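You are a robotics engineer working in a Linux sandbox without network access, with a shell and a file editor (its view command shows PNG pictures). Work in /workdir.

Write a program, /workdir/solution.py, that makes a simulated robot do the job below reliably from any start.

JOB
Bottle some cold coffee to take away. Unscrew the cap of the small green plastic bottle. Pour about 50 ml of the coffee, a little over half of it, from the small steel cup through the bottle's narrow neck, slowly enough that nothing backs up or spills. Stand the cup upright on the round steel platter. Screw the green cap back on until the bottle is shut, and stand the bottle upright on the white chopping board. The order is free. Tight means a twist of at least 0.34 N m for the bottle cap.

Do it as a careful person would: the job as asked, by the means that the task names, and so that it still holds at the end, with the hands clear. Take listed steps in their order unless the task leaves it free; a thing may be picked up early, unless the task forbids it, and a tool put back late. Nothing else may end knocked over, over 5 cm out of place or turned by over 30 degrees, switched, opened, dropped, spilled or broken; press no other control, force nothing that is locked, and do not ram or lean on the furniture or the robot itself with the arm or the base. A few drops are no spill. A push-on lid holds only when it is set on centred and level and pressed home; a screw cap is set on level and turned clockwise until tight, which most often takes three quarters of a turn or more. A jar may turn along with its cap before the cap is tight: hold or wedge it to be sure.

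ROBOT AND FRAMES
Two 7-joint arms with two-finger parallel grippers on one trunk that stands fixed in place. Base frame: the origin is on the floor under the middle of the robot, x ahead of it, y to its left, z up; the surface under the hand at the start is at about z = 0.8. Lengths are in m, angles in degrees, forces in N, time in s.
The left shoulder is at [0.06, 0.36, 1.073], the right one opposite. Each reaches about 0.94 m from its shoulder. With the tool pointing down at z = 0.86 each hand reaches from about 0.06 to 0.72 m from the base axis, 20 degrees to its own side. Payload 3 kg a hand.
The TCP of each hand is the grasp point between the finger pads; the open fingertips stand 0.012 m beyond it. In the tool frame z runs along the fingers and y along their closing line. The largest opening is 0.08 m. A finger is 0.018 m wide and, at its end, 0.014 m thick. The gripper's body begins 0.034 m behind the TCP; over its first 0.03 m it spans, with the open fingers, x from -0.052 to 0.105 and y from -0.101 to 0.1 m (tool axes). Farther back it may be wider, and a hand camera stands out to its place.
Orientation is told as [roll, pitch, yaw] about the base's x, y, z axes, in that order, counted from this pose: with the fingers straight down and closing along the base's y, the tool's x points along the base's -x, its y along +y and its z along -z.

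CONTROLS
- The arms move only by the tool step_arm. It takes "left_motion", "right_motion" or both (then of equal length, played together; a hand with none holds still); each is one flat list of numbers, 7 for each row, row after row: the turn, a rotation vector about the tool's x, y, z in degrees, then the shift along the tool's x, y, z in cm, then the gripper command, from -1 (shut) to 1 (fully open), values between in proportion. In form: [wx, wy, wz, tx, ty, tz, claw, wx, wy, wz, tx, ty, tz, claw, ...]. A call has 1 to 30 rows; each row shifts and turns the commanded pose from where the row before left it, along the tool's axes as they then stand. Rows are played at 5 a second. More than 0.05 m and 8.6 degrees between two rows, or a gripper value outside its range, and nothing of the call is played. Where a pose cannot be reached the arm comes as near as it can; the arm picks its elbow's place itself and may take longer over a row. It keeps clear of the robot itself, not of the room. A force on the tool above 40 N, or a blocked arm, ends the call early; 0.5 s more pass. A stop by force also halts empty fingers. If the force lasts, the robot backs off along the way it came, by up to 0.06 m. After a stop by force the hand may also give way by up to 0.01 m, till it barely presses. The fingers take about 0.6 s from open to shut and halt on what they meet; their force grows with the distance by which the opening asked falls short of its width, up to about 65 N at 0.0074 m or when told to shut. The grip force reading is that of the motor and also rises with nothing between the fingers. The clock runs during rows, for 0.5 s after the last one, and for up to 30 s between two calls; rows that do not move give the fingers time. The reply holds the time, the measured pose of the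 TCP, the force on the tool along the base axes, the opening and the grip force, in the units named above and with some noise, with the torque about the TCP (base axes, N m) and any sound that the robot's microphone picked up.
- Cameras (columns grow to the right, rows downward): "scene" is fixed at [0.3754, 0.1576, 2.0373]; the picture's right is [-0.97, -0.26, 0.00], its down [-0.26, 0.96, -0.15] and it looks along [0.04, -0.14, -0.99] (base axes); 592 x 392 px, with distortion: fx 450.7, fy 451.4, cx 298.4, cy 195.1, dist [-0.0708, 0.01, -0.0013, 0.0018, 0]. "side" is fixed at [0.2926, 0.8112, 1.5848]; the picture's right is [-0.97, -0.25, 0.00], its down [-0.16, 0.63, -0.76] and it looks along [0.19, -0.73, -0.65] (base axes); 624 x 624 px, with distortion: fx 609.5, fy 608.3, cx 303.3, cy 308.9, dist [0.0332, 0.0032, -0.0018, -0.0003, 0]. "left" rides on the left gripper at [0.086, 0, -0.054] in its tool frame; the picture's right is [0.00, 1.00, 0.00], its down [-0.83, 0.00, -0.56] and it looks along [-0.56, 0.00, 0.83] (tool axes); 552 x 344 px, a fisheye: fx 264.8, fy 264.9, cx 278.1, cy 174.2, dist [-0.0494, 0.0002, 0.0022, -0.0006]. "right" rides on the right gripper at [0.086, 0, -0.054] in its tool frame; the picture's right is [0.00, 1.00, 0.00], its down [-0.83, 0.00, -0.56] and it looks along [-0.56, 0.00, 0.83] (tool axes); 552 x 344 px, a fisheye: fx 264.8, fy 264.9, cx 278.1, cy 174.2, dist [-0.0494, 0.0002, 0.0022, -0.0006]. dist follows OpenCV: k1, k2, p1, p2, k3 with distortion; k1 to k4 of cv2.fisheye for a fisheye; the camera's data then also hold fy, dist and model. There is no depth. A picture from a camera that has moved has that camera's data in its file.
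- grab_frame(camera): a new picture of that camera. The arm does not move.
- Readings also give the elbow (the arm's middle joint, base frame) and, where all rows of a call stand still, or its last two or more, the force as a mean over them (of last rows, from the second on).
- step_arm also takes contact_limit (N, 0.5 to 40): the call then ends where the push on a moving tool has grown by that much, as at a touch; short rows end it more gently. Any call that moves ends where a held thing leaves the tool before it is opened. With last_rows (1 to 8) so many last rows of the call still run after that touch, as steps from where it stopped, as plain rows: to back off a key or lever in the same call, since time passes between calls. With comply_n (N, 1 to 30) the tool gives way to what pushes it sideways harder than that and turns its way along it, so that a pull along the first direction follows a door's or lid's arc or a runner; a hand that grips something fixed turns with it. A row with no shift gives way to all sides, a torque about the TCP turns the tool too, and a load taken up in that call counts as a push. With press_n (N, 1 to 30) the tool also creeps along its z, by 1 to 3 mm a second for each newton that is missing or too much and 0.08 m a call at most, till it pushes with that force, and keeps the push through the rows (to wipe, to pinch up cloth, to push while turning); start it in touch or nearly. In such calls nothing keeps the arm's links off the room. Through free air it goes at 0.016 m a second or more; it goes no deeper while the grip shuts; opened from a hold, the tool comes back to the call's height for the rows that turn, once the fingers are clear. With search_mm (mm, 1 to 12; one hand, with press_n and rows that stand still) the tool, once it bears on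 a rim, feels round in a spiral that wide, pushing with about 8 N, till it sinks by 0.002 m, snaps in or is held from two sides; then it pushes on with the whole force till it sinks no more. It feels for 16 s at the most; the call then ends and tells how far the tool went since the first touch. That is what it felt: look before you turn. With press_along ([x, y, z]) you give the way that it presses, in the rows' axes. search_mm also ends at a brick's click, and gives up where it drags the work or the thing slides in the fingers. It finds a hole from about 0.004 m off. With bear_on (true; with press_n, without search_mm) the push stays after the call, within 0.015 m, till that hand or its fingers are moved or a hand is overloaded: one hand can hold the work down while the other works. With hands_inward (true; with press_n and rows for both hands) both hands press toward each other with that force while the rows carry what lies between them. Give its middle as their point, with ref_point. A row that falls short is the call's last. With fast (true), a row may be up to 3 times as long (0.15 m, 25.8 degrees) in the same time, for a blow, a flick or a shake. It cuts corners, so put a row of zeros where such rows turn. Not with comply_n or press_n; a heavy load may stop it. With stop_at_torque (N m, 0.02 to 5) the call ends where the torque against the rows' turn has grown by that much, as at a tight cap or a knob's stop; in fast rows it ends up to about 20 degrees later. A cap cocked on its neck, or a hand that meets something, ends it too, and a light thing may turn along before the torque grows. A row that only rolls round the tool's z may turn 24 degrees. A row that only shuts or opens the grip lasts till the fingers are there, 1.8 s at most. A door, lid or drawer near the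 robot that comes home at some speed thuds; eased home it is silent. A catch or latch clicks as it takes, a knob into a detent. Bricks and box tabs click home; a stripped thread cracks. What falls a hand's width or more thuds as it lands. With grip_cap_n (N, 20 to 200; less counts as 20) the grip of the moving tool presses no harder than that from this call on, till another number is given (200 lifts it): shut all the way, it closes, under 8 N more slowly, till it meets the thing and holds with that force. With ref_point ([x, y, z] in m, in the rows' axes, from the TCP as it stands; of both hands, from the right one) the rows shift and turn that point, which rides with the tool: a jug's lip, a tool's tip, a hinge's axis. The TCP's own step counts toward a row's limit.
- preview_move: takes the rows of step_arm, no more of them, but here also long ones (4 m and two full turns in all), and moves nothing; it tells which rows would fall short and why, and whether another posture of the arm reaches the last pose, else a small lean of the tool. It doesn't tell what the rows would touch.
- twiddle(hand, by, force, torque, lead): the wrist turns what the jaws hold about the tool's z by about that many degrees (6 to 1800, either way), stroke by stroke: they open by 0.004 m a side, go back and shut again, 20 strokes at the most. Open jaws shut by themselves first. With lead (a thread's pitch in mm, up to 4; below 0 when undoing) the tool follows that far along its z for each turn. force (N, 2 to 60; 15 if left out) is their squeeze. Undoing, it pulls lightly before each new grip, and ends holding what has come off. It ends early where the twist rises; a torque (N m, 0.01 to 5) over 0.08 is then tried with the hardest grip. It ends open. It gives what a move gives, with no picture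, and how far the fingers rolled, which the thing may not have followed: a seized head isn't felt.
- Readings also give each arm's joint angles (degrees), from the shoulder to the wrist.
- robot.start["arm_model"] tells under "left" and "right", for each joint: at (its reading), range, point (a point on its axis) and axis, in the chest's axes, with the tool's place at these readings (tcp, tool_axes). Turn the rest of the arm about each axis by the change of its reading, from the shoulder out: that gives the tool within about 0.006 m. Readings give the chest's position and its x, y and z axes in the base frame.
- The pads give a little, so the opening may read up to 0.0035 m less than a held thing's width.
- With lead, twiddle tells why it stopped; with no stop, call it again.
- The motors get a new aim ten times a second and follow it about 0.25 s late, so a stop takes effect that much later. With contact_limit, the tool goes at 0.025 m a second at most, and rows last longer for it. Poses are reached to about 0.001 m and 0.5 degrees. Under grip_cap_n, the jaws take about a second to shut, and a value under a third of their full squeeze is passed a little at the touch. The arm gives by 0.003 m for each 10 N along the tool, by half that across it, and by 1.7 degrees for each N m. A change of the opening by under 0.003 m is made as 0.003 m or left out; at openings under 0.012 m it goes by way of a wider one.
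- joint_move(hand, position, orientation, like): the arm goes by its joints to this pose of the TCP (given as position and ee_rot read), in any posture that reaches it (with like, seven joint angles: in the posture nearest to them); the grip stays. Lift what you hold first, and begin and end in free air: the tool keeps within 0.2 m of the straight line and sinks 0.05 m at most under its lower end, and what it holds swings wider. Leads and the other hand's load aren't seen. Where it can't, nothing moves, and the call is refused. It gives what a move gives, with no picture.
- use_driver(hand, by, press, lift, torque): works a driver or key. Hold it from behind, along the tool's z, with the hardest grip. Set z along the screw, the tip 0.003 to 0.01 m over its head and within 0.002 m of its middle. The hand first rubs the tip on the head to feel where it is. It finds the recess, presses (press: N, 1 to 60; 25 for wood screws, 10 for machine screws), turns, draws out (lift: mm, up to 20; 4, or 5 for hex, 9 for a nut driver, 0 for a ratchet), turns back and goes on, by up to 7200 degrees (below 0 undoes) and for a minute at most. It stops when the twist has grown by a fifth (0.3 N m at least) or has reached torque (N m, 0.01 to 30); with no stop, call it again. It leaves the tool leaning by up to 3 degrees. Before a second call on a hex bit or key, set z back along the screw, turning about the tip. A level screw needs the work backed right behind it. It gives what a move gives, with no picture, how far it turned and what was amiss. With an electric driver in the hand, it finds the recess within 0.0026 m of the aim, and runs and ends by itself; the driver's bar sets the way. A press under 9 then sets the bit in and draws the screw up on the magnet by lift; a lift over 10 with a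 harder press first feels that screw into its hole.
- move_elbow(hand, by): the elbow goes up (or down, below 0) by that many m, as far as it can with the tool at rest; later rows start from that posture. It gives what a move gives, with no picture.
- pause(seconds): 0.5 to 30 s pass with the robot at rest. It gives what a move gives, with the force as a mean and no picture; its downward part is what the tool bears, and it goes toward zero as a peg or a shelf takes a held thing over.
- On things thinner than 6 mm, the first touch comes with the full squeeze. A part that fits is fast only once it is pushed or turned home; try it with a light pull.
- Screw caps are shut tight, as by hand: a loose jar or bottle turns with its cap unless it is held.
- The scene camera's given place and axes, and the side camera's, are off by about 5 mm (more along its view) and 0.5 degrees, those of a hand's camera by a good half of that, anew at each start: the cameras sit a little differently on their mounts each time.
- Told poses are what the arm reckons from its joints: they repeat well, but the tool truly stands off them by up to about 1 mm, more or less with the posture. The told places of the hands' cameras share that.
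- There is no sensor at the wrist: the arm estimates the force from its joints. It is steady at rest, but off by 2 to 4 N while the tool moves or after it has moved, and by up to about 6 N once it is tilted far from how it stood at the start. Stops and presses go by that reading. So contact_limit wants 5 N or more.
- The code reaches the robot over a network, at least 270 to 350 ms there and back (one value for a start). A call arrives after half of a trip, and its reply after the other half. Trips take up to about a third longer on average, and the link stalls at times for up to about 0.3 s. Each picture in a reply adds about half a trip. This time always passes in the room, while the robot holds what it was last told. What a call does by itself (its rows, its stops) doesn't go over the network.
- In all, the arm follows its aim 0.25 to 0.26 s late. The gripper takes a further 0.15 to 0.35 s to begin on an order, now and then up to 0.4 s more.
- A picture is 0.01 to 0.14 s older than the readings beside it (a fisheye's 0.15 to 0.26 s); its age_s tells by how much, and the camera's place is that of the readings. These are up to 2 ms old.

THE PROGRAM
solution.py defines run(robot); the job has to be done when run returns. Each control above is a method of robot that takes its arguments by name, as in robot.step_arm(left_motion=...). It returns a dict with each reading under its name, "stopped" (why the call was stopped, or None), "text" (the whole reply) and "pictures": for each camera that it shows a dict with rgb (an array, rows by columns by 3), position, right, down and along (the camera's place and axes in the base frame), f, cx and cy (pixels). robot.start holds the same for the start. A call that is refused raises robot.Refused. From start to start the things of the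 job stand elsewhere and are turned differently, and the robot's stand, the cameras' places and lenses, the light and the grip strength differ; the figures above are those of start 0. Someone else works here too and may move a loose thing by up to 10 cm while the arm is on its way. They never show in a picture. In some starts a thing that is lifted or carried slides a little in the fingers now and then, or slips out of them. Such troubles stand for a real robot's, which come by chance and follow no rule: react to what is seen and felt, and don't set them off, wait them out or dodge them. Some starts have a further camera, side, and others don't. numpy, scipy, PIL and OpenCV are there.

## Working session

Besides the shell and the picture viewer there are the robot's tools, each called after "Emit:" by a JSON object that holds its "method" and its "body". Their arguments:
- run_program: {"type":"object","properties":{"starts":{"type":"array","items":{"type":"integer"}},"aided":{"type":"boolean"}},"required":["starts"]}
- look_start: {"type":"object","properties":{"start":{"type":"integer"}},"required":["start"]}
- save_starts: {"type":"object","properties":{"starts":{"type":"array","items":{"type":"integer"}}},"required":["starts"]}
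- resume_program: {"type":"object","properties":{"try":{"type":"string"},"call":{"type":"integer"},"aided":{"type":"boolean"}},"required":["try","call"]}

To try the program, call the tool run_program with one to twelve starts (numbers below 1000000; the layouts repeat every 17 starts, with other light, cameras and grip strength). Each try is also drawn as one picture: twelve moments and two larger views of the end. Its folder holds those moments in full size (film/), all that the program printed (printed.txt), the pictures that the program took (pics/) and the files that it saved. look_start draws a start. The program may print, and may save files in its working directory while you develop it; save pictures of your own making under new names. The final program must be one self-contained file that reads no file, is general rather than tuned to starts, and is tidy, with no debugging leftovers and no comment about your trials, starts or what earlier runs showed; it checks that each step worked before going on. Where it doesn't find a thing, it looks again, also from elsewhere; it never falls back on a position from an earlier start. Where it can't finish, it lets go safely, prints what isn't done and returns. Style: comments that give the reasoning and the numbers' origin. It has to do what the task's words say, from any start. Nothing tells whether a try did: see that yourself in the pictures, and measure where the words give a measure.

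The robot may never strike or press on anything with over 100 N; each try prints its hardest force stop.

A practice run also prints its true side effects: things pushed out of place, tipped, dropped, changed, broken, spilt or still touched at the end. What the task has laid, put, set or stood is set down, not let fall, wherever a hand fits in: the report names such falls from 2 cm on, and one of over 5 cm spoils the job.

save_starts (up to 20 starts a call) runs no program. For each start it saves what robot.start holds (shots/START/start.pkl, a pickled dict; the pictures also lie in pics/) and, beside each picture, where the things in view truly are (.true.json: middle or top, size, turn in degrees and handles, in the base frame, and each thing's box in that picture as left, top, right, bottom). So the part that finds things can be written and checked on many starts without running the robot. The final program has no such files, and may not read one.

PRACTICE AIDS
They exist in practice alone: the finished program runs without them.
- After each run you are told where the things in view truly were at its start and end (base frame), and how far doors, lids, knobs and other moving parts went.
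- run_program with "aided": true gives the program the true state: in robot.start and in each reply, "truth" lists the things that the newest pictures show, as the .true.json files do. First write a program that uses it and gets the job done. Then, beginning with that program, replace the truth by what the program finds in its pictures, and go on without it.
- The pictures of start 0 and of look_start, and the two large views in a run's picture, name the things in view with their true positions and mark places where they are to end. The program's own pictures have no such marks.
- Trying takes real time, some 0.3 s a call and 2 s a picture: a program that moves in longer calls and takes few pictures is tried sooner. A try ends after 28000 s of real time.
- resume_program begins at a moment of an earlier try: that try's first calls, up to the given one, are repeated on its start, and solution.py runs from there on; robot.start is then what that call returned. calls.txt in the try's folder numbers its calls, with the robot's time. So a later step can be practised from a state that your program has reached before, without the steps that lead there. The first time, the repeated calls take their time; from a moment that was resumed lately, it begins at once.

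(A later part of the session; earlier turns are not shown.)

```bash
cd /workdir; wc -l src/*.py dev/hook.py; cat dev/b.sh; cat src/d_arm.py
```

```text
  301 src/a_base.py
   86 src/b_cup.py
  215 src/c_find.py
  182 src/d_arm.py
  516 src/e_job.py
   46 dev/hook.py
 1346 total
#!/bin/bash
# b.sh [final] : build solution.py
cd /workdir; if [ "$1" = final ]; then cat src/[a-z]_*.py > solution.py; else cat src/[a-z]_*.py dev/hook.py $1 > solution.py; fi; python -m pyflakes solution.py 2>/dev/null; python -c "import solution"


# ---------------------------------------------------------------------- arms
ROW_TIME, MOST_ROWS = 0.2, 30
WIDEST = 0.08


class Unfinished(Exception):
    """A step could not be done."""


def glide(start, goal, speed, spin):
    """Poses, one a row, from start to goal at up to speed m/s and spin degrees/s.
    They gather and lose speed over three rows, so that coffee doesn't slop."""
    (place, axes), shift = start, goal[0] - start[0]
    vector = turn_vector(axes.T @ goal[1])
    seconds = max(np.linalg.norm(shift) / speed, np.linalg.norm(vector) / spin)
    rows = np.arange(int(np.ceil(seconds / ROW_TIME)) + (2 if seconds > 0.1 else 1))
    pace = np.minimum(np.minimum(rows, rows[::-1]) + 1, 3)
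    return [(place + s * shift, axes @ turn(s * vector)) for s in np.cumsum(pace) / pace.sum()]


class Arm:
    """One arm with its hand and camera. Both arms share the newest readings."""

    def __init__(self, robot, readings, hand):
        self.robot, self.readings, self.hand = robot, readings, hand
        self.claw, self.mount = 1.0, CAMERA_PLACE
        model = readings["arm_model"][hand]
        chest, chest_axes = np.array(readings["chest position"]), np.array(readings["chest axes"])
        self.rest = np.array(model["at"])
        self.lowest, self.highest = np.array(model["range"]).T
        self.pivots = chest + np.array(model["point"]) @ chest_axes
        self.shafts = unit(np.array(model["axis"]) @ chest_axes)
        self.rest_pose = (chest + np.array(model["tcp"]) @ chest_axes,
                          (np.array(model["tool_axes"]) @ chest_axes).T)

    def reading(self, name):
        return np.array(self.readings[f"{self.hand}_{name}"])

    @property
    def place(self):
        return self.reading("position")

    @property
    def axes(self):
        turned = Rotation.from_euler("xyz", self.reading("ee_rot"), degrees=True)
        return turned.as_matrix() @ FINGERS_DOWN

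    @property
    def joints(self):
        return self.reading("joint angles")

    @property
    def gap(self):
        return float(self.reading("finger_gap"))

    @property
    def yaw(self):
        """The yaw of a hand that points down, on the turn that the wrist is wound to."""
        about = self.bearing(self.place) - self.joints[6]
        return about + (heading_of(-self.axes[:, 0]) - about + 180) % 360 - 180

    def holds(self, width):
        """Whether the shut fingers rest on a thing this wide; the pads give by 3.5 mm."""
        return self.claw == -1 and -0.005 < self.gap - width < 0.003

    def bearing(self, place):
        """The heading from the shoulder to a place."""
        return heading_of(place - self.pivots[0])

    def forward(self, joints):
        """The tool's pose at these joint angles, and each joint's pivot and shaft."""
        shift, spin, pivots, shafts = np.zeros(3), np.eye(3), [], []
        for pivot, shaft, angle in zip(self.pivots, self.shafts, joints - self.rest):
            pivots.append(spin @ pivot + shift)
            shafts.append(spin @ shaft)
            step = turn(shaft * angle)
            shift, spin = shift + spin @ (pivot - step @ pivot), spin @ step
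        place, axes = self.rest_pose
        return spin @ place + shift, spin @ axes, np.array(pivots), np.array(shafts)

    def posture(self, place, axes, joints):
        """Joint angles near the given ones for a pose, and their least distance in
        degrees from a joint's limit; that is below nought if the pose is out of reach."""
        joints = np.array(joints, float)
        middle, half = (self.highest + self.lowest) / 2, (self.highest - self.lowest) / 2
        # Damped least squares; the spare joint first backs away from the limits.
        for shyness in [0.3] * 25 + [0.0] * 5:
            at, turned, pivots, shafts = self.forward(joints)
            miss = np.r_[place - at, 0.3 * np.radians(turn_vector(axes @ turned.T))]
            slope = np.vstack([np.cross(shafts, at - pivots).T, 0.3 * shafts.T])
            inverse = slope.T @ np.linalg.inv(slope @ slope.T + 1e-4 * np.eye(6))
            away = -shyness * ((joints - middle) / half) ** 7
            step = inverse @ (miss - slope @ away) + away
            step *= 0.3 / max(abs(step).max(), 0.3)
            joints = np.clip(joints + np.degrees(step), self.lowest, self.highest)
        room = (half - abs(joints - middle)).min()
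        return joints, room if np.linalg.norm(miss) < 0.002 else -10.0

    def call(self, control, **arguments):
        reply = getattr(self.robot, control)(**arguments)
        self.readings.update(reply)
        return reply

    def rows(self, poses):
        """The flat rows of step_arm that lead from here through these poses."""
        numbers = []
        for (p, a), (q, b) in zip([(self.place, self.axes)] + poses, poses):
            numbers += [*turn_vector(a.T @ b), *(100 * a.T @ (q - p)), self.claw]
        return np.round(numbers, 5).tolist()

    def follow(self, poses, **options):
        """Go through the poses. Returns why the arm stopped short, or None."""
        for first in range(0, len(poses), MOST_ROWS):
            motion = {self.hand + "_motion": self.rows(poses[first:first + MOST_ROWS])}
            stopped = self.call("step_arm", **motion, **options)["stopped"]
            if stopped:
                return stopped
        return None

    def check(self, stopped):
        if stopped:
            raise Unfinished(f"the {self.hand} arm stopped: {stopped}")

    def way_to(self, place, axes=None, speed=0.22, spin=38):
        goal = (np.asarray(place, float), self.axes if axes is None else axes)
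        return glide((self.place, self.axes), goal, speed, spin)

    def move(self, place, axes=None, **pace):
        """Go straight to a pose through what should be free air."""
        self.check(self.follow(self.way_to(place, axes, **pace)))
        if np.linalg.norm(self.place - place) > 0.006:
            raise Unfinished(f"the {self.hand} arm fell short")

    def roll_to(self, yaw):
        """Roll the hand about its own axis, which may go three times as fast."""
        angle = self.yaw - yaw
        if abs(angle) > 25:
            angles = np.linspace(0, angle, int(abs(angle) / 22) + 2)[1:]
            self.check(self.follow([(self.place, self.axes @ turn([0, 0, a])) for a in angles]))

    def feel(self, place, axes=None, limit=6):
        """Creep toward a pose. Returns whether a touch of limit N ended the way."""
        return bool(self.follow(self.way_to(place, axes, speed=0.025), contact_limit=limit))

    def swing(self, place, axes, like):
        """Go to a pose by the joints, into a posture like the given one."""
        angles = Rotation.from_matrix(axes @ FINGERS_DOWN).as_euler("xyz", degrees=True)
        reply = self.call("joint_move", hand=self.hand, position=[float(x) for x in place],
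                          orientation=angles.tolist(),
                          like=self.posture(place, axes, like)[0].tolist())
        self.check(reply["stopped"])

    def shut(self, force):
        self.claw = -1.0
        self.follow([(self.place, self.axes)], grip_cap_n=force)

    def open(self, gap=WIDEST):
        self.claw = 2 * gap / WIDEST - 1
        self.follow([(self.place, self.axes)])

    def view(self, picture):
        return View(picture, self.place, self.axes, self.gap, self.mount)

    def look(self):
        """A new picture. The pause lets the arm settle, since pictures come late."""
        self.call("pause", seconds=0.5)
        return self.view(self.call("grab_frame", camera=self.hand)["pictures"][self.hand])


def move_both(arms, poses):
    """Both arms go straight to their poses in the same rows."""
    ways = [arm.way_to(*pose) for arm, pose in zip(arms, poses)]
    count = max(map(len, ways))
    ways = [way + way[-1:] * (count - len(way)) for way in ways]
    for first in range(0, count, MOST_ROWS):
        motions = {arm.hand + "_motion": arm.rows(way[first:first + MOST_ROWS])
                   for arm, way in zip(arms, ways)}
        stopped = arms[0].call("step_arm", **motions)["stopped"]
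        if stopped:
            raise Unfinished(f"the arms stopped: {stopped}")
```

```bash
cd /workdir; cat src/e_job.py
```

```text
# ------------------------------------------------------------------- the job
Grip = namedtuple("Grip", "height short dip width force posture headings")
# The left hand takes things from the side: this high above the foot, this far short
# of the axis (the palm is near), at one of these headings from the shoulder's bearing,
# best first. It holds the bottle from the robot's side and the cup from the left.
BOTTLE_GRIP = Grip(0.053, 0.004, 6, 2 * BOTTLE_RADIUS, 45, (30, 15, 10, 140, -110, 60, -15),
                   (50, 58, 42, 66, 74, 34, 82, 90, 98, 106, 114))
CUP_GRIP = Grip(0.048, 0.005, 15, 0.056, 40, (10, 15, 0, 140, 90, 65, 20),
                (-65, -57, -73, -49, -81, -41, -89, -33, -97, -105))
FROM_ABOVE = (0, 0, 0, 125, 0, 55, 0)     # a posture with the fingers down
OVERHEAD = 1.05                           # a sideways hand this high clears the bottle
# Both hands look down from x = 0.42, z = 1.22 (clear of the press's lid) at these y.
LOOKOUTS = [(0.5, -0.42), (0.25, -0.17), (0.1, -0.32), (0.38, -0.55), (0.65, -0.1)]

CAP_GRIP = 0.013          # the TCP above the cap's foot; the fingertips end just short of it
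CAP_FORCE = 60
PITCH = 0.003             # the cap rises this much in a turn
TIGHT = 0.48              # N m: the 0.34 asked for, and more than the reading's error on top
STROKE = 190              # degrees; the wrist has 325, and the elbow's drift uses some

PORTION = 50.5            # ml; the half is for drops that stay on the rim and the neck
# Coffee starts to run at 0.5 mm above the lip and stands 3.4 mm above it when the cup
# tips at 5 degrees/s, which gives 11 ml/s. The sheet is wider than the bore at the lip
# but has drawn together 20 mm lower, where it has also flown 6.5 mm forward.
FIRST_HEAD, RUNNING_HEAD, FALL, THROW = 0.0005, 0.0034, 0.02, 0.0065

TRIES = 3


def lookout(y):
    return np.array([0.42, y, 1.22]), downward(0, 14)


def tilt_that_leaves(volume, head):
    """The cup's tilt at which it holds this much with the coffee head above the lip."""
    tilts = np.arange(88.0, 10.0, -1.0)
    held = [Cup(np.zeros(3), turn([0, tilt, 0]), head - CUP_BORE * np.sin(np.radians(tilt))).volume()
            for tilt in tilts]
    return np.interp(volume, held, tilts)


def hand_room(place, heading, other):
    """How far a sideways hand that comes up to place passes from another thing's axis."""
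    ahead, aside = (other - place) @ level(heading), abs((other - place) @ level(heading + 90))
    body = np.hypot(max(ahead + 0.038, -0.35 - ahead, 0), max(aside - 0.101, 0))
    fingers = np.hypot(max(ahead - 0.01, -0.35 - ahead, 0), max(aside - 0.065, 0))
    return min(body, fingers)


class Job:
    """What is known of the things, and the steps. A step that fails can be begun anew."""

    def __init__(self, robot):
        readings = dict(robot.start)
        self.left, self.right = self.arms = [Arm(robot, readings, hand) for hand in ("left", "right")]
        self.posture = FROM_ABOVE                  # the left arm's
        self.bottle = self.cup = self.platter = self.board = self.pot = None
        self.capped = True
        self.cup_in_hand = None                    # its rim and axes in the tool's frame
        self.coffee = self.coffee_at_first = None  # ml in the cup

    # ........................................................... looking
    def find_bottle(self, view, last_seen):
        return find_green(view, SHUT_BOTTLE if self.capped else OPEN_BOTTLE, COUNTER, last_seen)

    def notice(self, view, anywhere=False):
        """Bring the feet of bottle and cup up to date. Returns those that showed."""
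        cup = None if self.cup_in_hand else find_cup(view, COUNTER, None if anywhere else self.cup)
        feet = {"bottle": self.find_bottle(view, None if anywhere else self.bottle),
                "cup": cup and cup.rim - CUP_HEIGHT * UP}
        feet = {name: foot for name, foot in feet.items() if foot is not None}
        self.bottle, self.cup = feet.get("bottle", self.bottle), feet.get("cup", self.cup)
        return feet

    def survey(self):
        mounts = {arm: [] for arm in self.arms}
        for count, ys in enumerate(LOOKOUTS, 1):
            move_both(self.arms, [lookout(y) for y in ys])
            for arm in self.arms[::-1]:
                view = arm.look()
                mount = find_mount(view)
                if mount is not None:
                    mounts[arm].append(mount)
                    arm.mount = np.mean(mounts[arm], axis=0)
                self.notice(view, anywhere=True)
                if self.platter is None and arm is self.left:
                    self.platter = find_platter(view)
            missing = [name for name in ("bottle", "cup", "platter") if getattr(self, name) is None]
            missing += [f"{arm.hand} fingers" for arm in self.arms if not mounts[arm]]
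            if count >= 2 and not missing:
                return
        raise Unfinished("no sight of the " + ", ".join(missing))

    def search(self, name):
        """Look for the bottle or the cup from above with the empty left hand."""
        y = getattr(self, name)[1]
        for aside in (0.05, 0.2, -0.05):
            self.bring_left(*lookout(max(y + aside, 0.0)), FROM_ABOVE)
            if name in self.notice(self.left.look(), anywhere=True):
                return
        raise Unfinished(f"no sight of the {name}")

    def survey_board(self):
        views = []
        for _, y in LOOKOUTS:
            self.right.move(*lookout(y))
            views.append(self.right.look())
            self.board = find_board(views) if len(views) >= 2 else None
            if self.board:
                self.pot = find_pot(views, self.board)
                return
        raise Unfinished("no sight of the board")

    # ..................................................... the left hand
    def bring_left(self, place, axes, posture):
        """Go up clear of everything, then to a pose overhead in the given posture."""
        left = self.left
        if left.place[2] < OVERHEAD - 0.01:
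            left.move(at_height(left.place, OVERHEAD))
        if posture == self.posture:
            left.move(place, axes)
        else:
            left.swing(place, axes, posture)
        self.posture = posture

    def easiest(self, grip, place, poses_at, other=None):
        """The heading at which the poses leave most room to the joints' limits (20
        degrees are plenty) and to the other thing (30 mm are)."""
        def ease(heading):
            room = min(self.left.posture(*pose, grip.posture)[1] for pose in poses_at(heading)) / 20
            if other is not None:
                room = min(room, (hand_room(place, heading, other) - BOTTLE_RADIUS) / 0.03)
            return room

        eases = {}
        for heading in self.left.bearing(place) + np.array(grip.headings):
            eases[heading] = ease(heading)
            if eases[heading] >= 1:
                break
        return max(eases, key=eases.get)

    def take_sideways(self, name, other, grip):
        """Close the left hand on the bottle or the cup. It comes in by stages and looks
        at each, since either may have been moved meanwhile."""
        left = self.left

        def stages(heading):
            axes = sideways(heading, grip.dip)
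            goal = at_height(getattr(self, name), COUNTER + grip.height) - grip.short * axes[:, 2]
            return [(at_height(goal - 0.15 * axes[:, 2], OVERHEAD), axes),
                    (goal - 0.1 * axes[:, 2] + 0.06 * UP, axes),
                    (goal - 0.05 * axes[:, 2] + 0.005 * UP, axes), (goal, axes)]

        for _ in range(6):
            planned = getattr(self, name), getattr(self, other)
            heading = self.easiest(grip, planned[0], lambda h: stages(h)[::3], planned[1])
            self.bring_left(*stages(heading)[0], grip.posture)
            for stage, speed in ((1, 0.2), (2, 0.12), (3, 0.07)):
                seen = name in self.notice(left.look())
                if not seen or apart([getattr(self, name), getattr(self, other)], planned).max() > 0.025:
                    break
                left.move(*stages(heading)[stage], speed=speed)
            else:
                left.shut(grip.force)
                if left.holds(grip.width):
                    return
                self.let_go_sideways()
            if not seen:
                self.search(name)
        raise Unfinished(f"no hold on the {name}")

    def let_go_sideways(self):
        self.left.open()
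        self.cup_in_hand = None
        self.left.move(self.left.place - 0.07 * self.left.axes[:, 2], speed=0.1)

    def hold_bottle(self):
        if not self.left.holds(BOTTLE_GRIP.width):
            self.clear_right()
            self.take_sideways("bottle", "cup", BOTTLE_GRIP)

    # .................................................... the right hand
    def clear_right(self):
        """Take the right hand up and aside, out of the left arm's way."""
        right = self.right
        if right.place[2] < 1.02:
            right.move(at_height(right.place, 1.03))
        y = min(self.bottle[1] - 0.33, -0.2)
        if right.place[1] > y + 0.01:
            right.roll_to(20)
            right.move([0.42, y, right.place[2]], downward(20))

    def wound(self, place, share):
        """The right hand's yaw over a place with this share of a stroke, counted from
        the middle of the wrist's range, already turned anticlockwise."""
        right = self.right
        return right.bearing(place) + 30 + share * STROKE

    def look_from_right(self):
        """A view in which the left hand and a held cap are marked as in the way."""
        view = self.right.look()
        if self.left.holds(BOTTLE_GRIP.width):
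            view.cover(self.left.place + CAMERA_BOX @ self.left.axes.T)
        if self.right.holds(2 * CAP_RADIUS):
            view.cover(view.from_tool(solid(CAP, 1.1) @ FINGERS_DOWN + CAP_GRIP * UP))
        return view

    def centre_over_bottle(self, last_yaw):
        """Bring the right hand over the bottle's top. It looks from two opposite sides,
        across the left hand, so that the camera's own errors cancel."""
        right = self.right
        first = np.clip(heading_of(self.left.axes[:, 2]) - 80,
                        self.wound(self.bottle, -0.65), self.wound(self.bottle, -0.3))
        yaws = sorted([first, first + 180], key=lambda yaw: -abs(yaw - last_yaw))
        height = self.bottle[2] + MOUTH + 0.05
        if apart(right.place, self.bottle) > 0.05:
            right.move(at_height(self.bottle, max(min(right.place[2], 1.08), height)), downward(20))
        tops = []
        for yaw in yaws:
            right.roll_to(yaw)
            right.move(at_height(self.bottle, height), downward(yaw))
            view = self.look_from_right()
            profile = SHUT_BOTTLE if self.capped else OPEN_BOTTLE
            foot = find_green(view, profile, self.bottle[2], self.bottle)
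            if foot is not None and not self.capped:
                foot = fit_mouth(view, foot + MOUTH * UP)
            if foot is None:
                raise Unfinished("no sight of the bottle's top")
            tops.append(foot)
        self.bottle = at_height(np.mean(tops, axis=0), self.bottle[2])
        if apart(*tops) > 0.008:
            raise Unfinished("the bottle's top doesn't stay in place")
        right.roll_to(last_yaw)

    def grip_cap(self, yaw, risen=0.0):
        """Close the right hand on the cap, which stands risen above its seat."""
        right = self.right
        right.roll_to(yaw)
        right.move(self.bottle + (CAP_SEAT + risen + CAP_GRIP) * UP, downward(yaw), speed=0.07)
        right.shut(CAP_FORCE)
        if not right.holds(2 * CAP_RADIUS):
            right.open()
            raise Unfinished("no hold on the cap")

    def screw(self, steps, press=0.0, **options):
        """Turn the cap clockwise by these steps in degrees, following the thread, and
        press m deeper than that. Returns the angle turned and why it stopped."""
        right = self.right
        place, axes, wrist = right.place, right.axes, right.yaw
        # Only a pure roll may go fast. So the hand first goes to the middle of the
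        # thread's way, and the arm's give takes up the other 0.8 mm at either end.
        place = place - (press + np.sum(steps) / 720 * PITCH) * UP
        poses = [(place, axes @ turn([0, 0, angle])) for angle in np.cumsum([0, *steps])]
        stopped = right.follow(poses, **options)
        return wrist - right.yaw, stopped

    def unscrew(self):
        right = self.right
        self.hold_bottle()
        start = self.wound(self.bottle, -0.5)
        self.centre_over_bottle(start)
        for stroke in range(5):
            self.grip_cap(start, min(stroke, 1) * STROKE / 360 * PITCH)
            # The first 30 degrees, in which the cap breaks loose, go slowly.
            self.screw([-5] * 6 + [-20] * 8)
            # The thread is longer than one stroke. A light pull tells whether it has ended.
            if stroke and not right.feel(right.place + 0.018 * UP, limit=8):
                if right.holds(2 * CAP_RADIUS):
                    break
            right.open(0.045)
        else:
            raise Unfinished("the cap doesn't come off")
        self.capped = False
        self.clear_right()
        self.let_go_sideways()

    def set_cap_on(self):
        """Lower the held cap over the neck, level and centred, until it bears on the thread."""
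        right = self.right
        usual = CAP_GRIP * UP, FINGERS_DOWN
        foot, axes = fit_held_cap(right.look(), usual[0]) or usual
        # The fit is good to 1.5 mm and 3 degrees; only more than that is a slide.
        if abs(foot[0]) < 0.0015 and abs(turn_vector(axes @ FINGERS_DOWN)[1]) < 3:
            foot, axes = foot * UP, FINGERS_DOWN
        yaw = self.wound(self.bottle, 0.5)
        self.centre_over_bottle(yaw)
        tool = turn(yaw * UP) @ axes.T
        seated = self.bottle + CAP_SEAT * UP - tool @ foot
        right.move(seated + 0.017 * UP, tool, speed=0.07)
        right.feel(seated - 0.003 * UP, tool)
        # On the thread it stands 2 mm above its seat; on the neck's rim, 13.
        if right.place[2] > seated[2] + 0.007:
            right.follow([(right.place, right.axes)] * 3, press_n=8, search_mm=4)
        if right.place[2] > seated[2] + 0.007:
            right.move(right.place + 0.04 * UP)
            raise Unfinished("the cap doesn't go over the neck")
        right.open(0.045)
        self.capped = True

    def screw_on(self):
        right = self.right
        if self.board is None:
            self.survey_board()
        self.hold_bottle()
        start = self.wound(self.bottle, 0.5)
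        if self.capped:
            self.centre_over_bottle(start)
        else:
            self.set_cap_on()
        turned = 0
        for _ in range(5):
            self.grip_cap(start, max(270 - turned, 0) / 360 * PITCH)
            # A stop comes 0.25 s late, so only the first half turn, which is always
            # free, goes fast. 1 mm of the arm's give presses the cap on with 3 N.
            calls = [[3.0] * 30] * 2 if turned else [[STROKE / 15] * 15]
            for steps in calls:
                angle, stopped = self.screw(steps, 0.0 if turned else 0.001,
                                            stop_at_torque=TIGHT if turned else TIGHT / 2)
                turned += angle
                if stopped:
                    break
            if stopped and "torque" in stopped and turned > STROKE:
                return
            if stopped:
                # Stiff so soon, it is cocked: back it off, so that it drops level.
                self.screw([-turned / 15 - 3] * 15)
                turned = 0
            right.open(0.045)
        raise Unfinished("the cap doesn't get tight")

    # ............................................................ the cup
    def look_at_held_cup(self):
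        """Measure the cup in the fingers anew. Returns it and the view around it."""
        left = self.left
        for _ in range(2):
            view = left.look()
            if not left.holds(CUP_GRIP.width):
                self.cup = at_height(left.place, COUNTER)
                self.let_go_sideways()
                raise Unfinished("the cup slipped out of the fingers")
            cup = fit_held_cup(view, *self.cup_in_hand)
            if cup:
                self.cup_in_hand = (cup.rim - left.place) @ left.axes, left.axes.T @ cup.axes
                view.cover(cup.rim + solid([(CUP_RADIUS, 0), (CUP_RADIUS, -CUP_HEIGHT)], 1.05) @ cup.axes.T)
                return cup, view
            left.move(left.place + 0.01 * UP, speed=0.05)
        raise Unfinished("the cup's rim doesn't show")

    def cup_pose(self, lip, heading, tilt=0.0):
        """The tool's pose that has the cup tipped toward heading with its lip here."""
        rim, axes = self.cup_in_hand
        tool = sideways(heading, tilt + np.degrees(np.arctan2(-axes[2, 2], axes[0, 2])))
        return lip - CUP_RIM * sideways(heading, tilt)[:, 2] - tool @ rim, tool

    def carry_cup(self, lip, heading, tilt=0.0):
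        self.left.move(*self.cup_pose(lip, heading, tilt), speed=0.13, spin=22)

    def take_cup(self):
        self.take_sideways("cup", "bottle", CUP_GRIP)
        axes = sideways(0, CUP_GRIP.dip).T
        self.cup_in_hand = axes[:, 2] * (CUP_HEIGHT - CUP_GRIP.height) + CUP_GRIP.short * UP, axes
        self.coffee = self.look_at_held_cup()[0].volume()
        self.coffee_at_first = self.coffee_at_first or self.coffee

    def lift_cup(self):
        if not self.cup_in_hand:
            self.take_cup()
        # At this height the cup's foot and the hand pass over the open bottle.
        self.left.move(at_height(self.left.place, COUNTER + MOUTH + 0.07), speed=0.12)

    def come_up_to_mouth(self, first_tilt, last_tilt):
        """Bring the cup up to the bottle by stages and tip it, short of running over.
        Returns the mouth, measured in one picture with the lip, and the heading."""
        back = 0.19
        for _ in range(6):
            mouth = planned = at_height(self.bottle, COUNTER + MOUTH)
            heading = self.easiest(CUP_GRIP, mouth, lambda h: [
                self.cup_pose(mouth - back * level(h) + 0.1 * UP, h),
                self.cup_pose(mouth + FALL * UP, h, last_tilt)])
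            self.carry_cup(mouth - back * level(heading) + 0.1 * UP, heading)
            seen = self.notice(self.look_at_held_cup()[1])
            back = 0.19 if seen else 0.28
            if not seen or apart(self.bottle, planned) > 0.025:
                continue
            mouth = at_height(self.bottle, COUNTER + MOUTH)
            for short, above, tilt in ((0.045, 0.04, first_tilt - 25), (0.02, 0.025, first_tilt - 10)):
                self.carry_cup(mouth - short * level(heading) + above * UP, heading, tilt)
                mouth = fit_mouth(self.look_at_held_cup()[1], mouth)
                if mouth is None:
                    break
            else:
                self.bottle = at_height(mouth, COUNTER)
                return mouth, heading
        raise Unfinished("no sight of the bottle's mouth")

    def pour(self):
        """Tip the cup steadily as far as leaves the right rest in it, then right it at
        once: a stream that falters dribbles. The level afterward tells what went out."""
        left = self.left
        self.lift_cup()
        rest = max(self.coffee_at_first - PORTION, 0.0)
        for _ in range(3):
            if self.coffee < rest + 6:
                print(f"Poured about {self.coffee_at_first - self.coffee:.0f} ml.")
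                return
            first = tilt_that_leaves(self.coffee, FIRST_HEAD)
            last = tilt_that_leaves(rest, RUNNING_HEAD)
            mouth, heading = self.come_up_to_mouth(first, last)

            def pose(tilt, throw):
                return self.cup_pose(mouth - throw * level(heading) + FALL * UP, heading, tilt)

            left.move(*pose(first - 3, 0.002), speed=0.03, spin=10)
            self.look_at_held_cup()
            # The first and last drops fall straight; the lip draws back while the stream runs.
            tilts = np.linspace(first - 3, last, min(int(last - first) + 4, 26))[1:]
            poses = [pose(t, np.interp(t, [first + 1, first + 5], [0.002, THROW])) for t in tilts]
            poses += [pose(last - by, share * THROW)
                      for by, share in ((5, 0.7), (12, 0.25), (19, 0.1), (24, 0), (27, 0))]
            left.follow(poses)
            self.carry_cup(mouth - 0.06 * level(heading) + 0.05 * UP, heading)
            self.coffee = self.look_at_held_cup()[0].volume()
        raise Unfinished("too little coffee went out")

    def set_cup_down(self, spot, heading):
        """Lower the upright cup until it stands at this spot, and let go."""
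        lip = spot + CUP_HEIGHT * UP + CUP_RIM * level(heading)
        self.carry_cup(lip + 0.01 * UP, heading)
        if not self.left.feel(*self.cup_pose(lip - 0.008 * UP, heading)):
            raise Unfinished("nothing bears the cup")
        self.cup = spot
        self.let_go_sideways()

    def stand_cup(self):
        left = self.left
        if not self.cup_in_hand:
            self.lift_cup()

        def lip(heading, back, above):
            return self.platter + (CUP_HEIGHT + above) * UP + (CUP_RIM - back) * level(heading)

        # The cup hides what is under it: look from well behind, then from just above the rim.
        for back in (0.17, 0.25, 0.1, 0.17, 0.25):
            heading = self.easiest(CUP_GRIP, self.platter, lambda h: [
                self.cup_pose(lip(h, back, 0.06), h), self.cup_pose(lip(h, 0, 0), h)], self.bottle)
            for stage in ((back, 0.06), (0, 0.035)):
                self.carry_cup(lip(heading, *stage), heading)
                platter = find_platter(self.look_at_held_cup()[1], self.platter)
                if platter is None:
                    break
                if apart(platter, self.platter) > 0.02:
                    self.platter = platter
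                    break
            else:
                break
        else:
            raise Unfinished("no sight of the platter")
        self.set_cup_down(self.platter, heading)
        left.move(left.place + 0.1 * UP)
        if not find_cup(left.look(), PLATTER_FLOOR, self.platter):
            raise Unfinished("the cup isn't seen standing on the platter")

    # ......................................................... the bottle
    def stand_bottle(self):
        """Carry the shut bottle by its cap, low and round the salt pot, to the board."""
        left, right = self.arms
        if left.holds(BOTTLE_GRIP.width):
            self.let_go_sideways()
            left.move(left.place - 0.04 * left.axes[:, 2] + 0.06 * UP)
            left.move(left.place + [0, 0.2, 0.1], turn(25 * UP) @ left.axes)
        if not right.holds(2 * CAP_RADIUS):
            right.open()
            yaw = self.wound(self.bottle, -0.3)
            self.centre_over_bottle(yaw)
            self.grip_cap(yaw)
        middle, axes = self.board
        spot, way = middle, []
        if self.pot is not None:
            spot = middle + 0.045 * axes[:, 1] * np.sign((middle - self.pot) @ axes[:, 1])
            if apart(np.linspace(self.bottle, spot), self.pot).min() < 0.105:
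                way = [self.pot + [-0.11, side, 0] for side in (0.06, -0.06)]
        height = BOARD_TOP + CAP_SEAT + CAP_GRIP
        right.move(at_height(right.place, height + 0.015), speed=0.06)
        for place in way + [spot]:
            right.move(at_height(place, height + 0.015), downward(-20), speed=0.15)
        right.look()
        if not right.feel(at_height(spot, height - 0.008)):
            raise Unfinished("nothing bears the bottle")
        right.move(right.place + 0.001 * UP)
        right.open(0.04)
        right.look()
        right.open()
        right.look()
        right.move(at_height(spot, 1.06))
        if find_green(right.look(), SHUT_BOTTLE, BOARD_TOP, spot) is None:
            raise Unfinished("the bottle isn't seen standing on the board")


def run(robot):
    job = Job(robot)
    steps = [("find the things", job.survey), ("unscrew the cap", job.unscrew),
             ("pour the coffee", job.pour), ("stand the cup on the platter", job.stand_cup),
             ("screw the cap on", job.screw_on), ("stand the bottle on the board", job.stand_bottle)]
    for number, (name, step) in enumerate(steps):
        for _ in range(TRIES):
            try:
                step()
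                break
            except (Unfinished, robot.Refused) as trouble:
                print(f"Trying to {name}: {trouble}")
        else:
            print("Not done: " + "; ".join(name for name, _ in steps[number:]) + ".")
            return
    print("Done.")
```

```bash
cd /workdir; cat src/a_base.py src/b_cup.py
```

```text
from collections import namedtuple

import cv2
import numpy as np
from scipy import ndimage, optimize
from scipy.spatial.transform import Rotation

# ---------------------------------------------------------------- shapes (m)
# The counter's height and the hand's measures are those of the robot's
# description. The things' shapes are measured in close hand-camera pictures.
COUNTER = 0.8
# Round things are given as (radius, height) from the foot up.
BODY = [(0, 0), (0.025, 0), (0.028, 0.008), (0.0325, 0.05), (0.031, 0.095),
        (0.021, 0.118), (0.0107, 0.127)]
BOTTLE_RADIUS = 0.0325
NECK_RADIUS, BORE_RADIUS = 0.0107, 0.0093
NECK_FOOT, MOUTH = 0.127, 0.143
CAP_RADIUS, CAP_HEIGHT, CAP_SEAT = 0.0145, 0.0165, 0.130
CAP = [(0, 0), (CAP_RADIUS, 0), (CAP_RADIUS, CAP_HEIGHT - 0.001),
       (CAP_RADIUS - 0.001, CAP_HEIGHT), (0, CAP_HEIGHT)]
OPEN_BOTTLE = BODY + [(NECK_RADIUS, MOUTH), (0, MOUTH)]
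SHUT_BOTTLE = BODY + [(NECK_RADIUS, CAP_SEAT)] + [(r, CAP_SEAT + z) for r, z in CAP[1:]]
CUP_HEIGHT, CUP_RADIUS, CUP_RIM = 0.075, 0.029, 0.0281   # CUP_RIM: the bead's crest
CUP_BORE, CUP_TAPER, CUP_DEPTH = 0.0272, 0.04, 0.073     # inside: top radius, slope, depth
PLATTER_RADIUS, PLATTER_FLOOR, PLATTER_RIM = 0.118, COUNTER + 0.004, COUNTER + 0.023
PLATTER_BANDS = [(0.068, 0.082, COUNTER + 0.006), (0.084, 0.1, COUNTER + 0.016),
                 (0.102, 0.12, COUNTER + 0.022)]         # radius from, to; height
BOARD_HALF, BOARD_TOP = np.array([0.13, 0.2]), COUNTER + 0.014
POT_RADIUS = 0.038
POT = [(0, 0), (0.036, 0), (POT_RADIUS, 0.12), (0.033, 0.15), (0, 0.156)]

UP = np.array([0.0, 0.0, 1.0])
FINGERS_DOWN = np.diag([-1.0, 1.0, -1.0])
# A finger's side view: (outward from its pad, along the tool).
FINGER = [(-0.001, 0.014), (0.016, 0.014), (0.03, -0.02), (0.03, -0.04), (0.004, -0.04)]
CAMERA_PLACE = np.array([0.086, 0.0, -0.054])
CAMERA_BOX = np.mgrid[0.06:0.11:2j, -0.024:0.024:2j, -0.085:-0.035:2j].reshape(3, -1).T
CAMERA_AXES = np.array([[0, 1, 0], [-0.827, 0, -0.562], [-0.562, 0, 0.827]]).T


# ------------------------------------------------------------------ geometry
def unit(v):
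    return v / (np.linalg.norm(v, axis=-1, keepdims=True) + 1e-12)


def turn(vector):
    """The rotation matrix of a rotation vector in degrees."""
    return cv2.Rodrigues(np.radians(np.asarray(vector, float)))[0]


def turn_vector(matrix):
    return Rotation.from_matrix(matrix).as_rotvec(degrees=True)


def level(heading):
    """Level unit vectors at these headings (degrees from x toward y)."""
    h = np.radians(heading)
    return np.stack([np.cos(h), np.sin(h), 0 * h], -1)


def heading_of(v):
    return np.degrees(np.arctan2(v[1], v[0]))


def apart(a, b):
    """The distance of two places as seen from above."""
    return np.linalg.norm(np.asarray(a)[..., :2] - np.asarray(b)[..., :2], axis=-1)


def at_height(place, z):
    return np.array([place[0], place[1], z])


def sideways(heading, dip):
    """Tool axes: fingers toward heading and dip degrees down, camera on top."""
    ahead, d = level(heading), np.radians(dip)
    z = np.cos(d) * ahead - np.sin(d) * UP
    x = np.sin(d) * ahead + np.cos(d) * UP
    return np.column_stack([x, np.cross(z, x), z])


def downward(yaw, pitch=0.0):
    """Tool axes: fingers down, the camera looking toward the heading yaw."""
    return turn([0, 0, yaw]) @ turn([0, pitch, 0]) @ FINGERS_DOWN


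# ------------------------------------------------------------------ pictures
def sample(image, uv):
    return ndimage.map_coordinates(image, [uv[..., 1], uv[..., 0]], order=1, mode="nearest")


class View:
    """A hand camera's fisheye picture with the pose that it was taken from."""

    def __init__(self, picture, tool_place, tool_axes, gap, mount):
        rgb = picture["rgb"].astype(np.float32)
        self.rgb = cv2.GaussianBlur(rgb, (0, 0), 0.7)
        self.grey = self.rgb.mean(2)
        # These weights make grey, bread and cheese all read near nought.
        self.green = self.rgb @ np.float32([-0.7, 1.0, -0.3])
        self.focal = np.array([picture["f"], picture["fy"]])
        self.centre = np.array([picture["cx"], picture["cy"]])
        self.lens = np.r_[np.asarray(picture["dist"])[::-1], 1.0]
        self.tool_place, self.tool_axes, self.gap = tool_place, tool_axes, gap
        self.place = tool_place + tool_axes @ mount
        self.axes = tool_axes @ CAMERA_AXES
        # The hand's body fills the picture's lowest seventh; then come the fingers.
        self.hidden = np.zeros(self.grey.shape, np.float32)
        self.hidden[len(rgb) * 6 // 7:] = 1
        for side in (-1, 1):
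            self.cover(self.from_tool([[x, side * (gap / 2 + y), z] for x in (-0.012, 0.012)
                                       for y, z in FINGER]))

    def cover(self, points):
        """Mark what lies behind the thing with these corners as unseen."""
        hull = cv2.convexHull(self.project(points).round().astype(np.int32))
        cv2.fillConvexPoly(self.hidden, hull, 1)

    def project(self, points):
        q = (points - self.place) @ self.axes
        angle = np.arctan2(np.hypot(q[..., 0], q[..., 1]), q[..., 2])
        radius = angle * np.polyval(self.lens, np.minimum(angle, 1.6) ** 2)
        return unit(q[..., :2]) * radius[..., None] * self.focal + self.centre

    def rays(self, uv):
        m = (np.asarray(uv, float) - self.centre) / self.focal
        radius = angle = np.linalg.norm(m, axis=-1, keepdims=True)
        for _ in range(8):
            angle = radius / np.polyval(self.lens, angle ** 2)
        return np.concatenate([unit(m) * np.sin(angle), np.cos(angle)], -1) @ self.axes.T

    def on_plane(self, uv, z):
        rays = self.rays(uv)
        return self.place + rays * (z - self.place[2]) / np.minimum(rays[..., 2:], -1e-3)

    def from_tool(self, points):
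        return self.tool_place + np.asarray(points) @ self.tool_axes.T

    def within(self, uv):
        """Which pixels lie in the picture and in the lens's lit circle."""
        rows, columns = self.grey.shape
        return ((uv[..., 0] > 1) & (uv[..., 0] < columns - 2) & (uv[..., 1] > 1)
                & (uv[..., 1] < rows - 2)
                & (np.linalg.norm(uv - self.centre, axis=-1) < 0.485 * columns))

    def shows(self, uv):
        return self.within(uv) & (sample(self.hidden, uv) == 0)

    def read(self, image, points, unseen):
        """The image's values at points of the room; unseen where they don't show."""
        uv = self.project(points)
        return np.where(self.shows(uv), sample(image, uv), unseen)

    def normals(self, points, along, outward):
        """The pixels of points on an edge, and the edge's outward normals there."""
        uv = self.project(points)
        t = self.project(points + 1e-4 * along) - uv
        n = unit(np.stack([-t[..., 1], t[..., 0]], -1))
        side = (n * (self.project(points + 1e-4 * outward) - uv)).sum(-1, keepdims=True)
        return uv, np.where(side < 0, -n, n)


def falling(image, half=0.8):
    """Edge response: by how much the image falls along the normal."""
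    return lambda uv, n: sample(image, uv - half * n) - sample(image, uv + half * n)


def ridge(image, half):
    """Line response: by how much the image stands above both its sides."""
    return lambda uv, n: sample(image, uv) - np.maximum(sample(image, uv - half * n),
                                                        sample(image, uv + half * n))


def snap(view, points, along, outward, response, reach, least):
    """Seek the edge within reach pixels of each model point.

    Returns the edge pixels, their normals and which of them are clear."""
    uv, n = view.normals(points, along, outward)
    offsets = np.arange(-reach, reach + 0.01, 0.25)
    r = response(uv[:, None] + offsets[:, None] * n[:, None], n[:, None])
    peak, best = r.max(1), offsets[r.argmax(1)]
    weight = (np.maximum(r - 0.7 * peak[:, None], 1e-9)
              * (abs(offsets - best[:, None]) < 1.6))
    found = uv + n * (weight @ offsets / weight.sum(1))[:, None]
    return found, n, (peak > least) & (abs(best) < reach - 0.1) & view.within(found)


def fit_edges(edges, guess, spread, reaches):
    """Fit a model's numbers to the edges in pictures, coarse to fine.

    edges(x, reach) yields (view, points as a function of x, snap's result).
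    spread is how far each number may plausibly be from its guess. Returns the
    numbers and, for each edge, the share of it that was seen where it belongs."""
    guess, spread = np.asarray(guess, float), np.asarray(spread, float)
    x = guess

    def misses(y, seen):
        return [((view.project(points(y)) - uv) * n).sum(1) * clear
                for view, points, (uv, n, clear) in seen]

    for reach in reaches:
        seen = list(edges(x, reach))
        for _ in range(3):
            # Cauchy weights; neighbouring points share their errors, hence 0.5.
            weight = 0.5 / np.sqrt(1 + (np.concatenate(misses(x, seen)) / (0.3 * reach)) ** 2)
            x = guess + spread * optimize.least_squares(
                lambda u: np.r_[weight * np.concatenate(misses(guess + spread * u, seen)), 0.4 * u],
                (x - guess) / spread, method="lm", max_nfev=40).x
    return x, [float(np.mean(found[2] & (abs(m) < 1.2))) if len(m) else 0.0
               for m, (_, _, found) in zip(misses(x, seen), seen)]


def outline(profile, eye):
    """Points, tangents and normals on a round thing's outline as seen from eye,
    in the thing's own axes: lines along its walls and arcs on its creases."""
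    profile = np.asarray(profile, float)
    sides = np.diff(profile, axis=0)
    faces = unit(sides[:, ::-1] * [1, -1])
    reach, bearing = np.hypot(eye[0], eye[1]) + 1e-9, heading_of(eye)
    parts = []
    for start, side, (n_r, n_z) in zip(profile, sides, faces):
        if abs(n_r) < 1e-3:
            continue
        cosine = (start[0] + n_z / n_r * (start[1] - eye[2])) / reach
        if abs(cosine) < 1:
            count = int(np.linalg.norm(side) / 0.002) + 1
            r, z = (start + np.outer((np.arange(count) + 0.5) / count, side)).T
            for out in level(bearing + np.degrees(np.arccos(cosine)) * np.array([-1, 1])):
                parts.append([np.outer(r, out) + np.outer(z, UP),
                              np.tile(unit(side[0] * out + side[1] * UP), (count, 1)),
                              np.tile(n_r * out + n_z * UP, (count, 1))])
    for (r, z), below, above in zip(profile[1:-1], faces, faces[1:]):
        if below[0] * above[1] <= below[1] * above[0]:
            continue
        out = level(np.arange(0, 360, np.degrees(0.002 / r)))
        ring = r * out + z * UP
        a, b = below[0] * out + below[1] * UP, above[0] * out + above[1] * UP
        rim = (a * (eye - ring)).sum(1) * (b * (eye - ring)).sum(1) < 0
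        parts.append([ring[rim], np.cross(UP, out)[rim], unit(a + b)[rim]])
    return [np.vstack(part) for part in zip(*parts)]


def find_mount(view):
    """Where the camera truly sits on the hand, from the open fingers in its picture.

    Each black pad meets its pale finger in two straight edges that no background
    can spoil. The camera's small turn is left in: it counts for nothing at the
    fingers, where it matters most. Returns None if the edges don't show."""
    points, along, inward = [], [], []
    z, x = np.linspace(-0.004, 0.009, 14), np.linspace(-0.007, 0.006, 14)
    for side in (-1, 1):
        points += [np.c_[0 * z + 0.009, side * (view.gap / 2 + 0.00928 - 0.044 * z), z],
                   np.c_[x, 0 * x + side * (view.gap / 2 + 0.00828), 0 * x - 0.00612]]
        along += [[0, 0, 1]] * 14 + [[1, 0, 0]] * 14
        inward += [[0, -side, 0]] * 28
    axes = view.tool_axes
    points, along, inward = view.from_tool(np.vstack(points)), along @ axes.T, inward @ axes.T
    # The mount is off by about 3 mm; search over three times that.
    shifts = np.mgrid[-14:15, -14:15, -14:15].reshape(3, -1).T * 0.00075
    n = view.normals(points[::2], along[::2], inward[::2])[1]
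    contrast = falling(np.log(view.grey + 20), 1.5)(
        view.project(points[::2] - (shifts @ axes.T)[:, None]), n)

    def placed(shift):
        return points - axes @ shift

    def edges(shift, reach):
        yield view, placed, snap(view, placed(shift), along, inward, falling(view.grey), reach, 4)

    shift, (share,) = fit_edges(edges, shifts[np.minimum(contrast, 0.6).mean(1).argmax()],
                                [0.003] * 3, (3, 3))
    return axes.T @ (view.place - view.tool_place) + shift if share > 0.8 else None


def fit_green(view, profile, pose, guess, spread, reaches=(10, 5, 3, 3)):
    """Fit a round green thing's outline. pose(x) gives its foot and its axes.
    Returns x and the share seen of the outline, hidden parts left aside."""
    def edges(x, reach):
        foot, axes = pose(x)
        parts = outline(profile, (view.place - foot) @ axes)
        shown = view.shows(view.project(foot + parts[0] @ axes.T))
        points, along, outward = (part[shown] for part in parts)

        def placed(y):
            foot, axes = pose(y)
            return foot + points @ axes.T

        yield view, placed, snap(view, placed(x), along @ axes.T, outward @ axes.T,
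                                 falling(view.green), reach, 5)

    x, (share,) = fit_edges(edges, guess, spread, reaches)
    return x, share


def upright(place):
    return place, np.eye(3)


def solid(profile, scale=1.0):
    """Points all round a round thing, its radii scaled."""
    return np.vstack([scale * r * level(np.arange(0, 360, 30)) + z * UP for r, z in profile])

RING = level(np.arange(0.0, 360.0, 4.0))


class Cup:
    """The cup by its rim's middle and its axes (z up its axis), and the height of
    the coffee's level surface above that middle."""

    def __init__(self, rim, axes, surface):
        self.rim, self.axes, self.surface = rim, axes, surface
        self.axis = axes[:, 2]
        self.out = RING @ axes.T

    @property
    def tilt(self):
        return np.degrees(np.arccos(min(self.axis[2], 1.0)))

    def bead(self):
        return self.rim + CUP_RIM * self.out

    def shore(self):
        """The line in which the coffee meets the wall."""
        rise = self.out[:, 2:]
        depth = (CUP_BORE * rise - self.surface) / (CUP_TAPER * rise + self.axis[2])
        return self.rim + (CUP_BORE - CUP_TAPER * depth) * self.out - depth * self.axis

    def shore_seen(self, eye):
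        """Which points of the shore lie on the wall and show through the opening,
        and there the shore's tangents and the way toward the coffee."""
        shore = self.shore()
        depth = (self.rim - shore) @ self.axis
        sight = eye - shore
        through = shore + sight * (depth / (sight @ self.axis))[:, None] - self.rim
        seen = ((depth > 0.002) & (depth < CUP_DEPTH - 0.004)
                & (np.linalg.norm(through, axis=1) < CUP_BORE - 0.001))
        along = unit(np.roll(shore, -1, 0) - np.roll(shore, 1, 0))[seen]
        return seen, along, np.cross(UP, along)

    def volume(self):
        """The coffee in ml, summed over slices across the axis."""
        depth = (np.arange(300) + 0.5) * CUP_DEPTH / 300
        radius = CUP_BORE - CUP_TAPER * depth
        lean = max(np.hypot(self.axis[0], self.axis[1]), 0.01)
        chord = np.clip((self.surface + depth * self.axis[2]) / (lean * radius), -1, 1)
        area = radius ** 2 * (np.arccos(-chord) + chord * np.sqrt(1 - chord ** 2))
        return 1e6 * CUP_DEPTH * area.mean()


def bead_response(view, rim):
    # The bead is 1.7 mm wide; its sides are sampled just clear of it.
    return ridge(view.grey, max(1.8, 0.0014 * view.focal[0] / np.linalg.norm(view.place - rim)))


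def fit_cup(view, pose, guess, spread):
    """Fit the rim, then the coffee's shore too. pose(x) gives the rim's middle and
    the axes. Returns the cup, x and the shares seen of the rim and of the shore."""
    def cup_of(x):
        return Cup(*pose(x[:-1]), x[-1])

    def rim_edge(x, reach):
        cup = cup_of(x)
        yield view, lambda y: cup_of(y).bead(), snap(
            view, cup.bead(), np.cross(cup.axis, cup.out), cup.out,
            bead_response(view, cup.rim), reach, 3)

    def both_edges(x, reach):
        yield from rim_edge(x, reach)
        cup = cup_of(x)
        seen, along, inward = cup.shore_seen(view.place)
        yield view, lambda y: cup_of(y).shore()[seen], snap(
            view, cup.shore()[seen], along, inward, falling(view.grey), reach, 5)

    def shore_contrast(surface):
        cup = Cup(*pose(x[:-1]), surface)
        seen, along, inward = cup.shore_seen(view.place)
        if seen.sum() < 12:
            return 0.0
        return darkening(*view.normals(cup.shore()[seen], along, inward)).mean()

    darkening = falling(np.log(view.grey + 20), 1.5)
    spread = np.r_[spread, 0.003]
    x, _ = fit_edges(rim_edge, np.r_[guess, 0.0], spread, (8, 4, 3))
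    x[-1] = max(np.arange(-0.068, -0.004, 0.0005), key=shore_contrast)
    x, shares = fit_edges(both_edges, x, spread, (3, 3))
    return cup_of(x), x[:-1], shares
```

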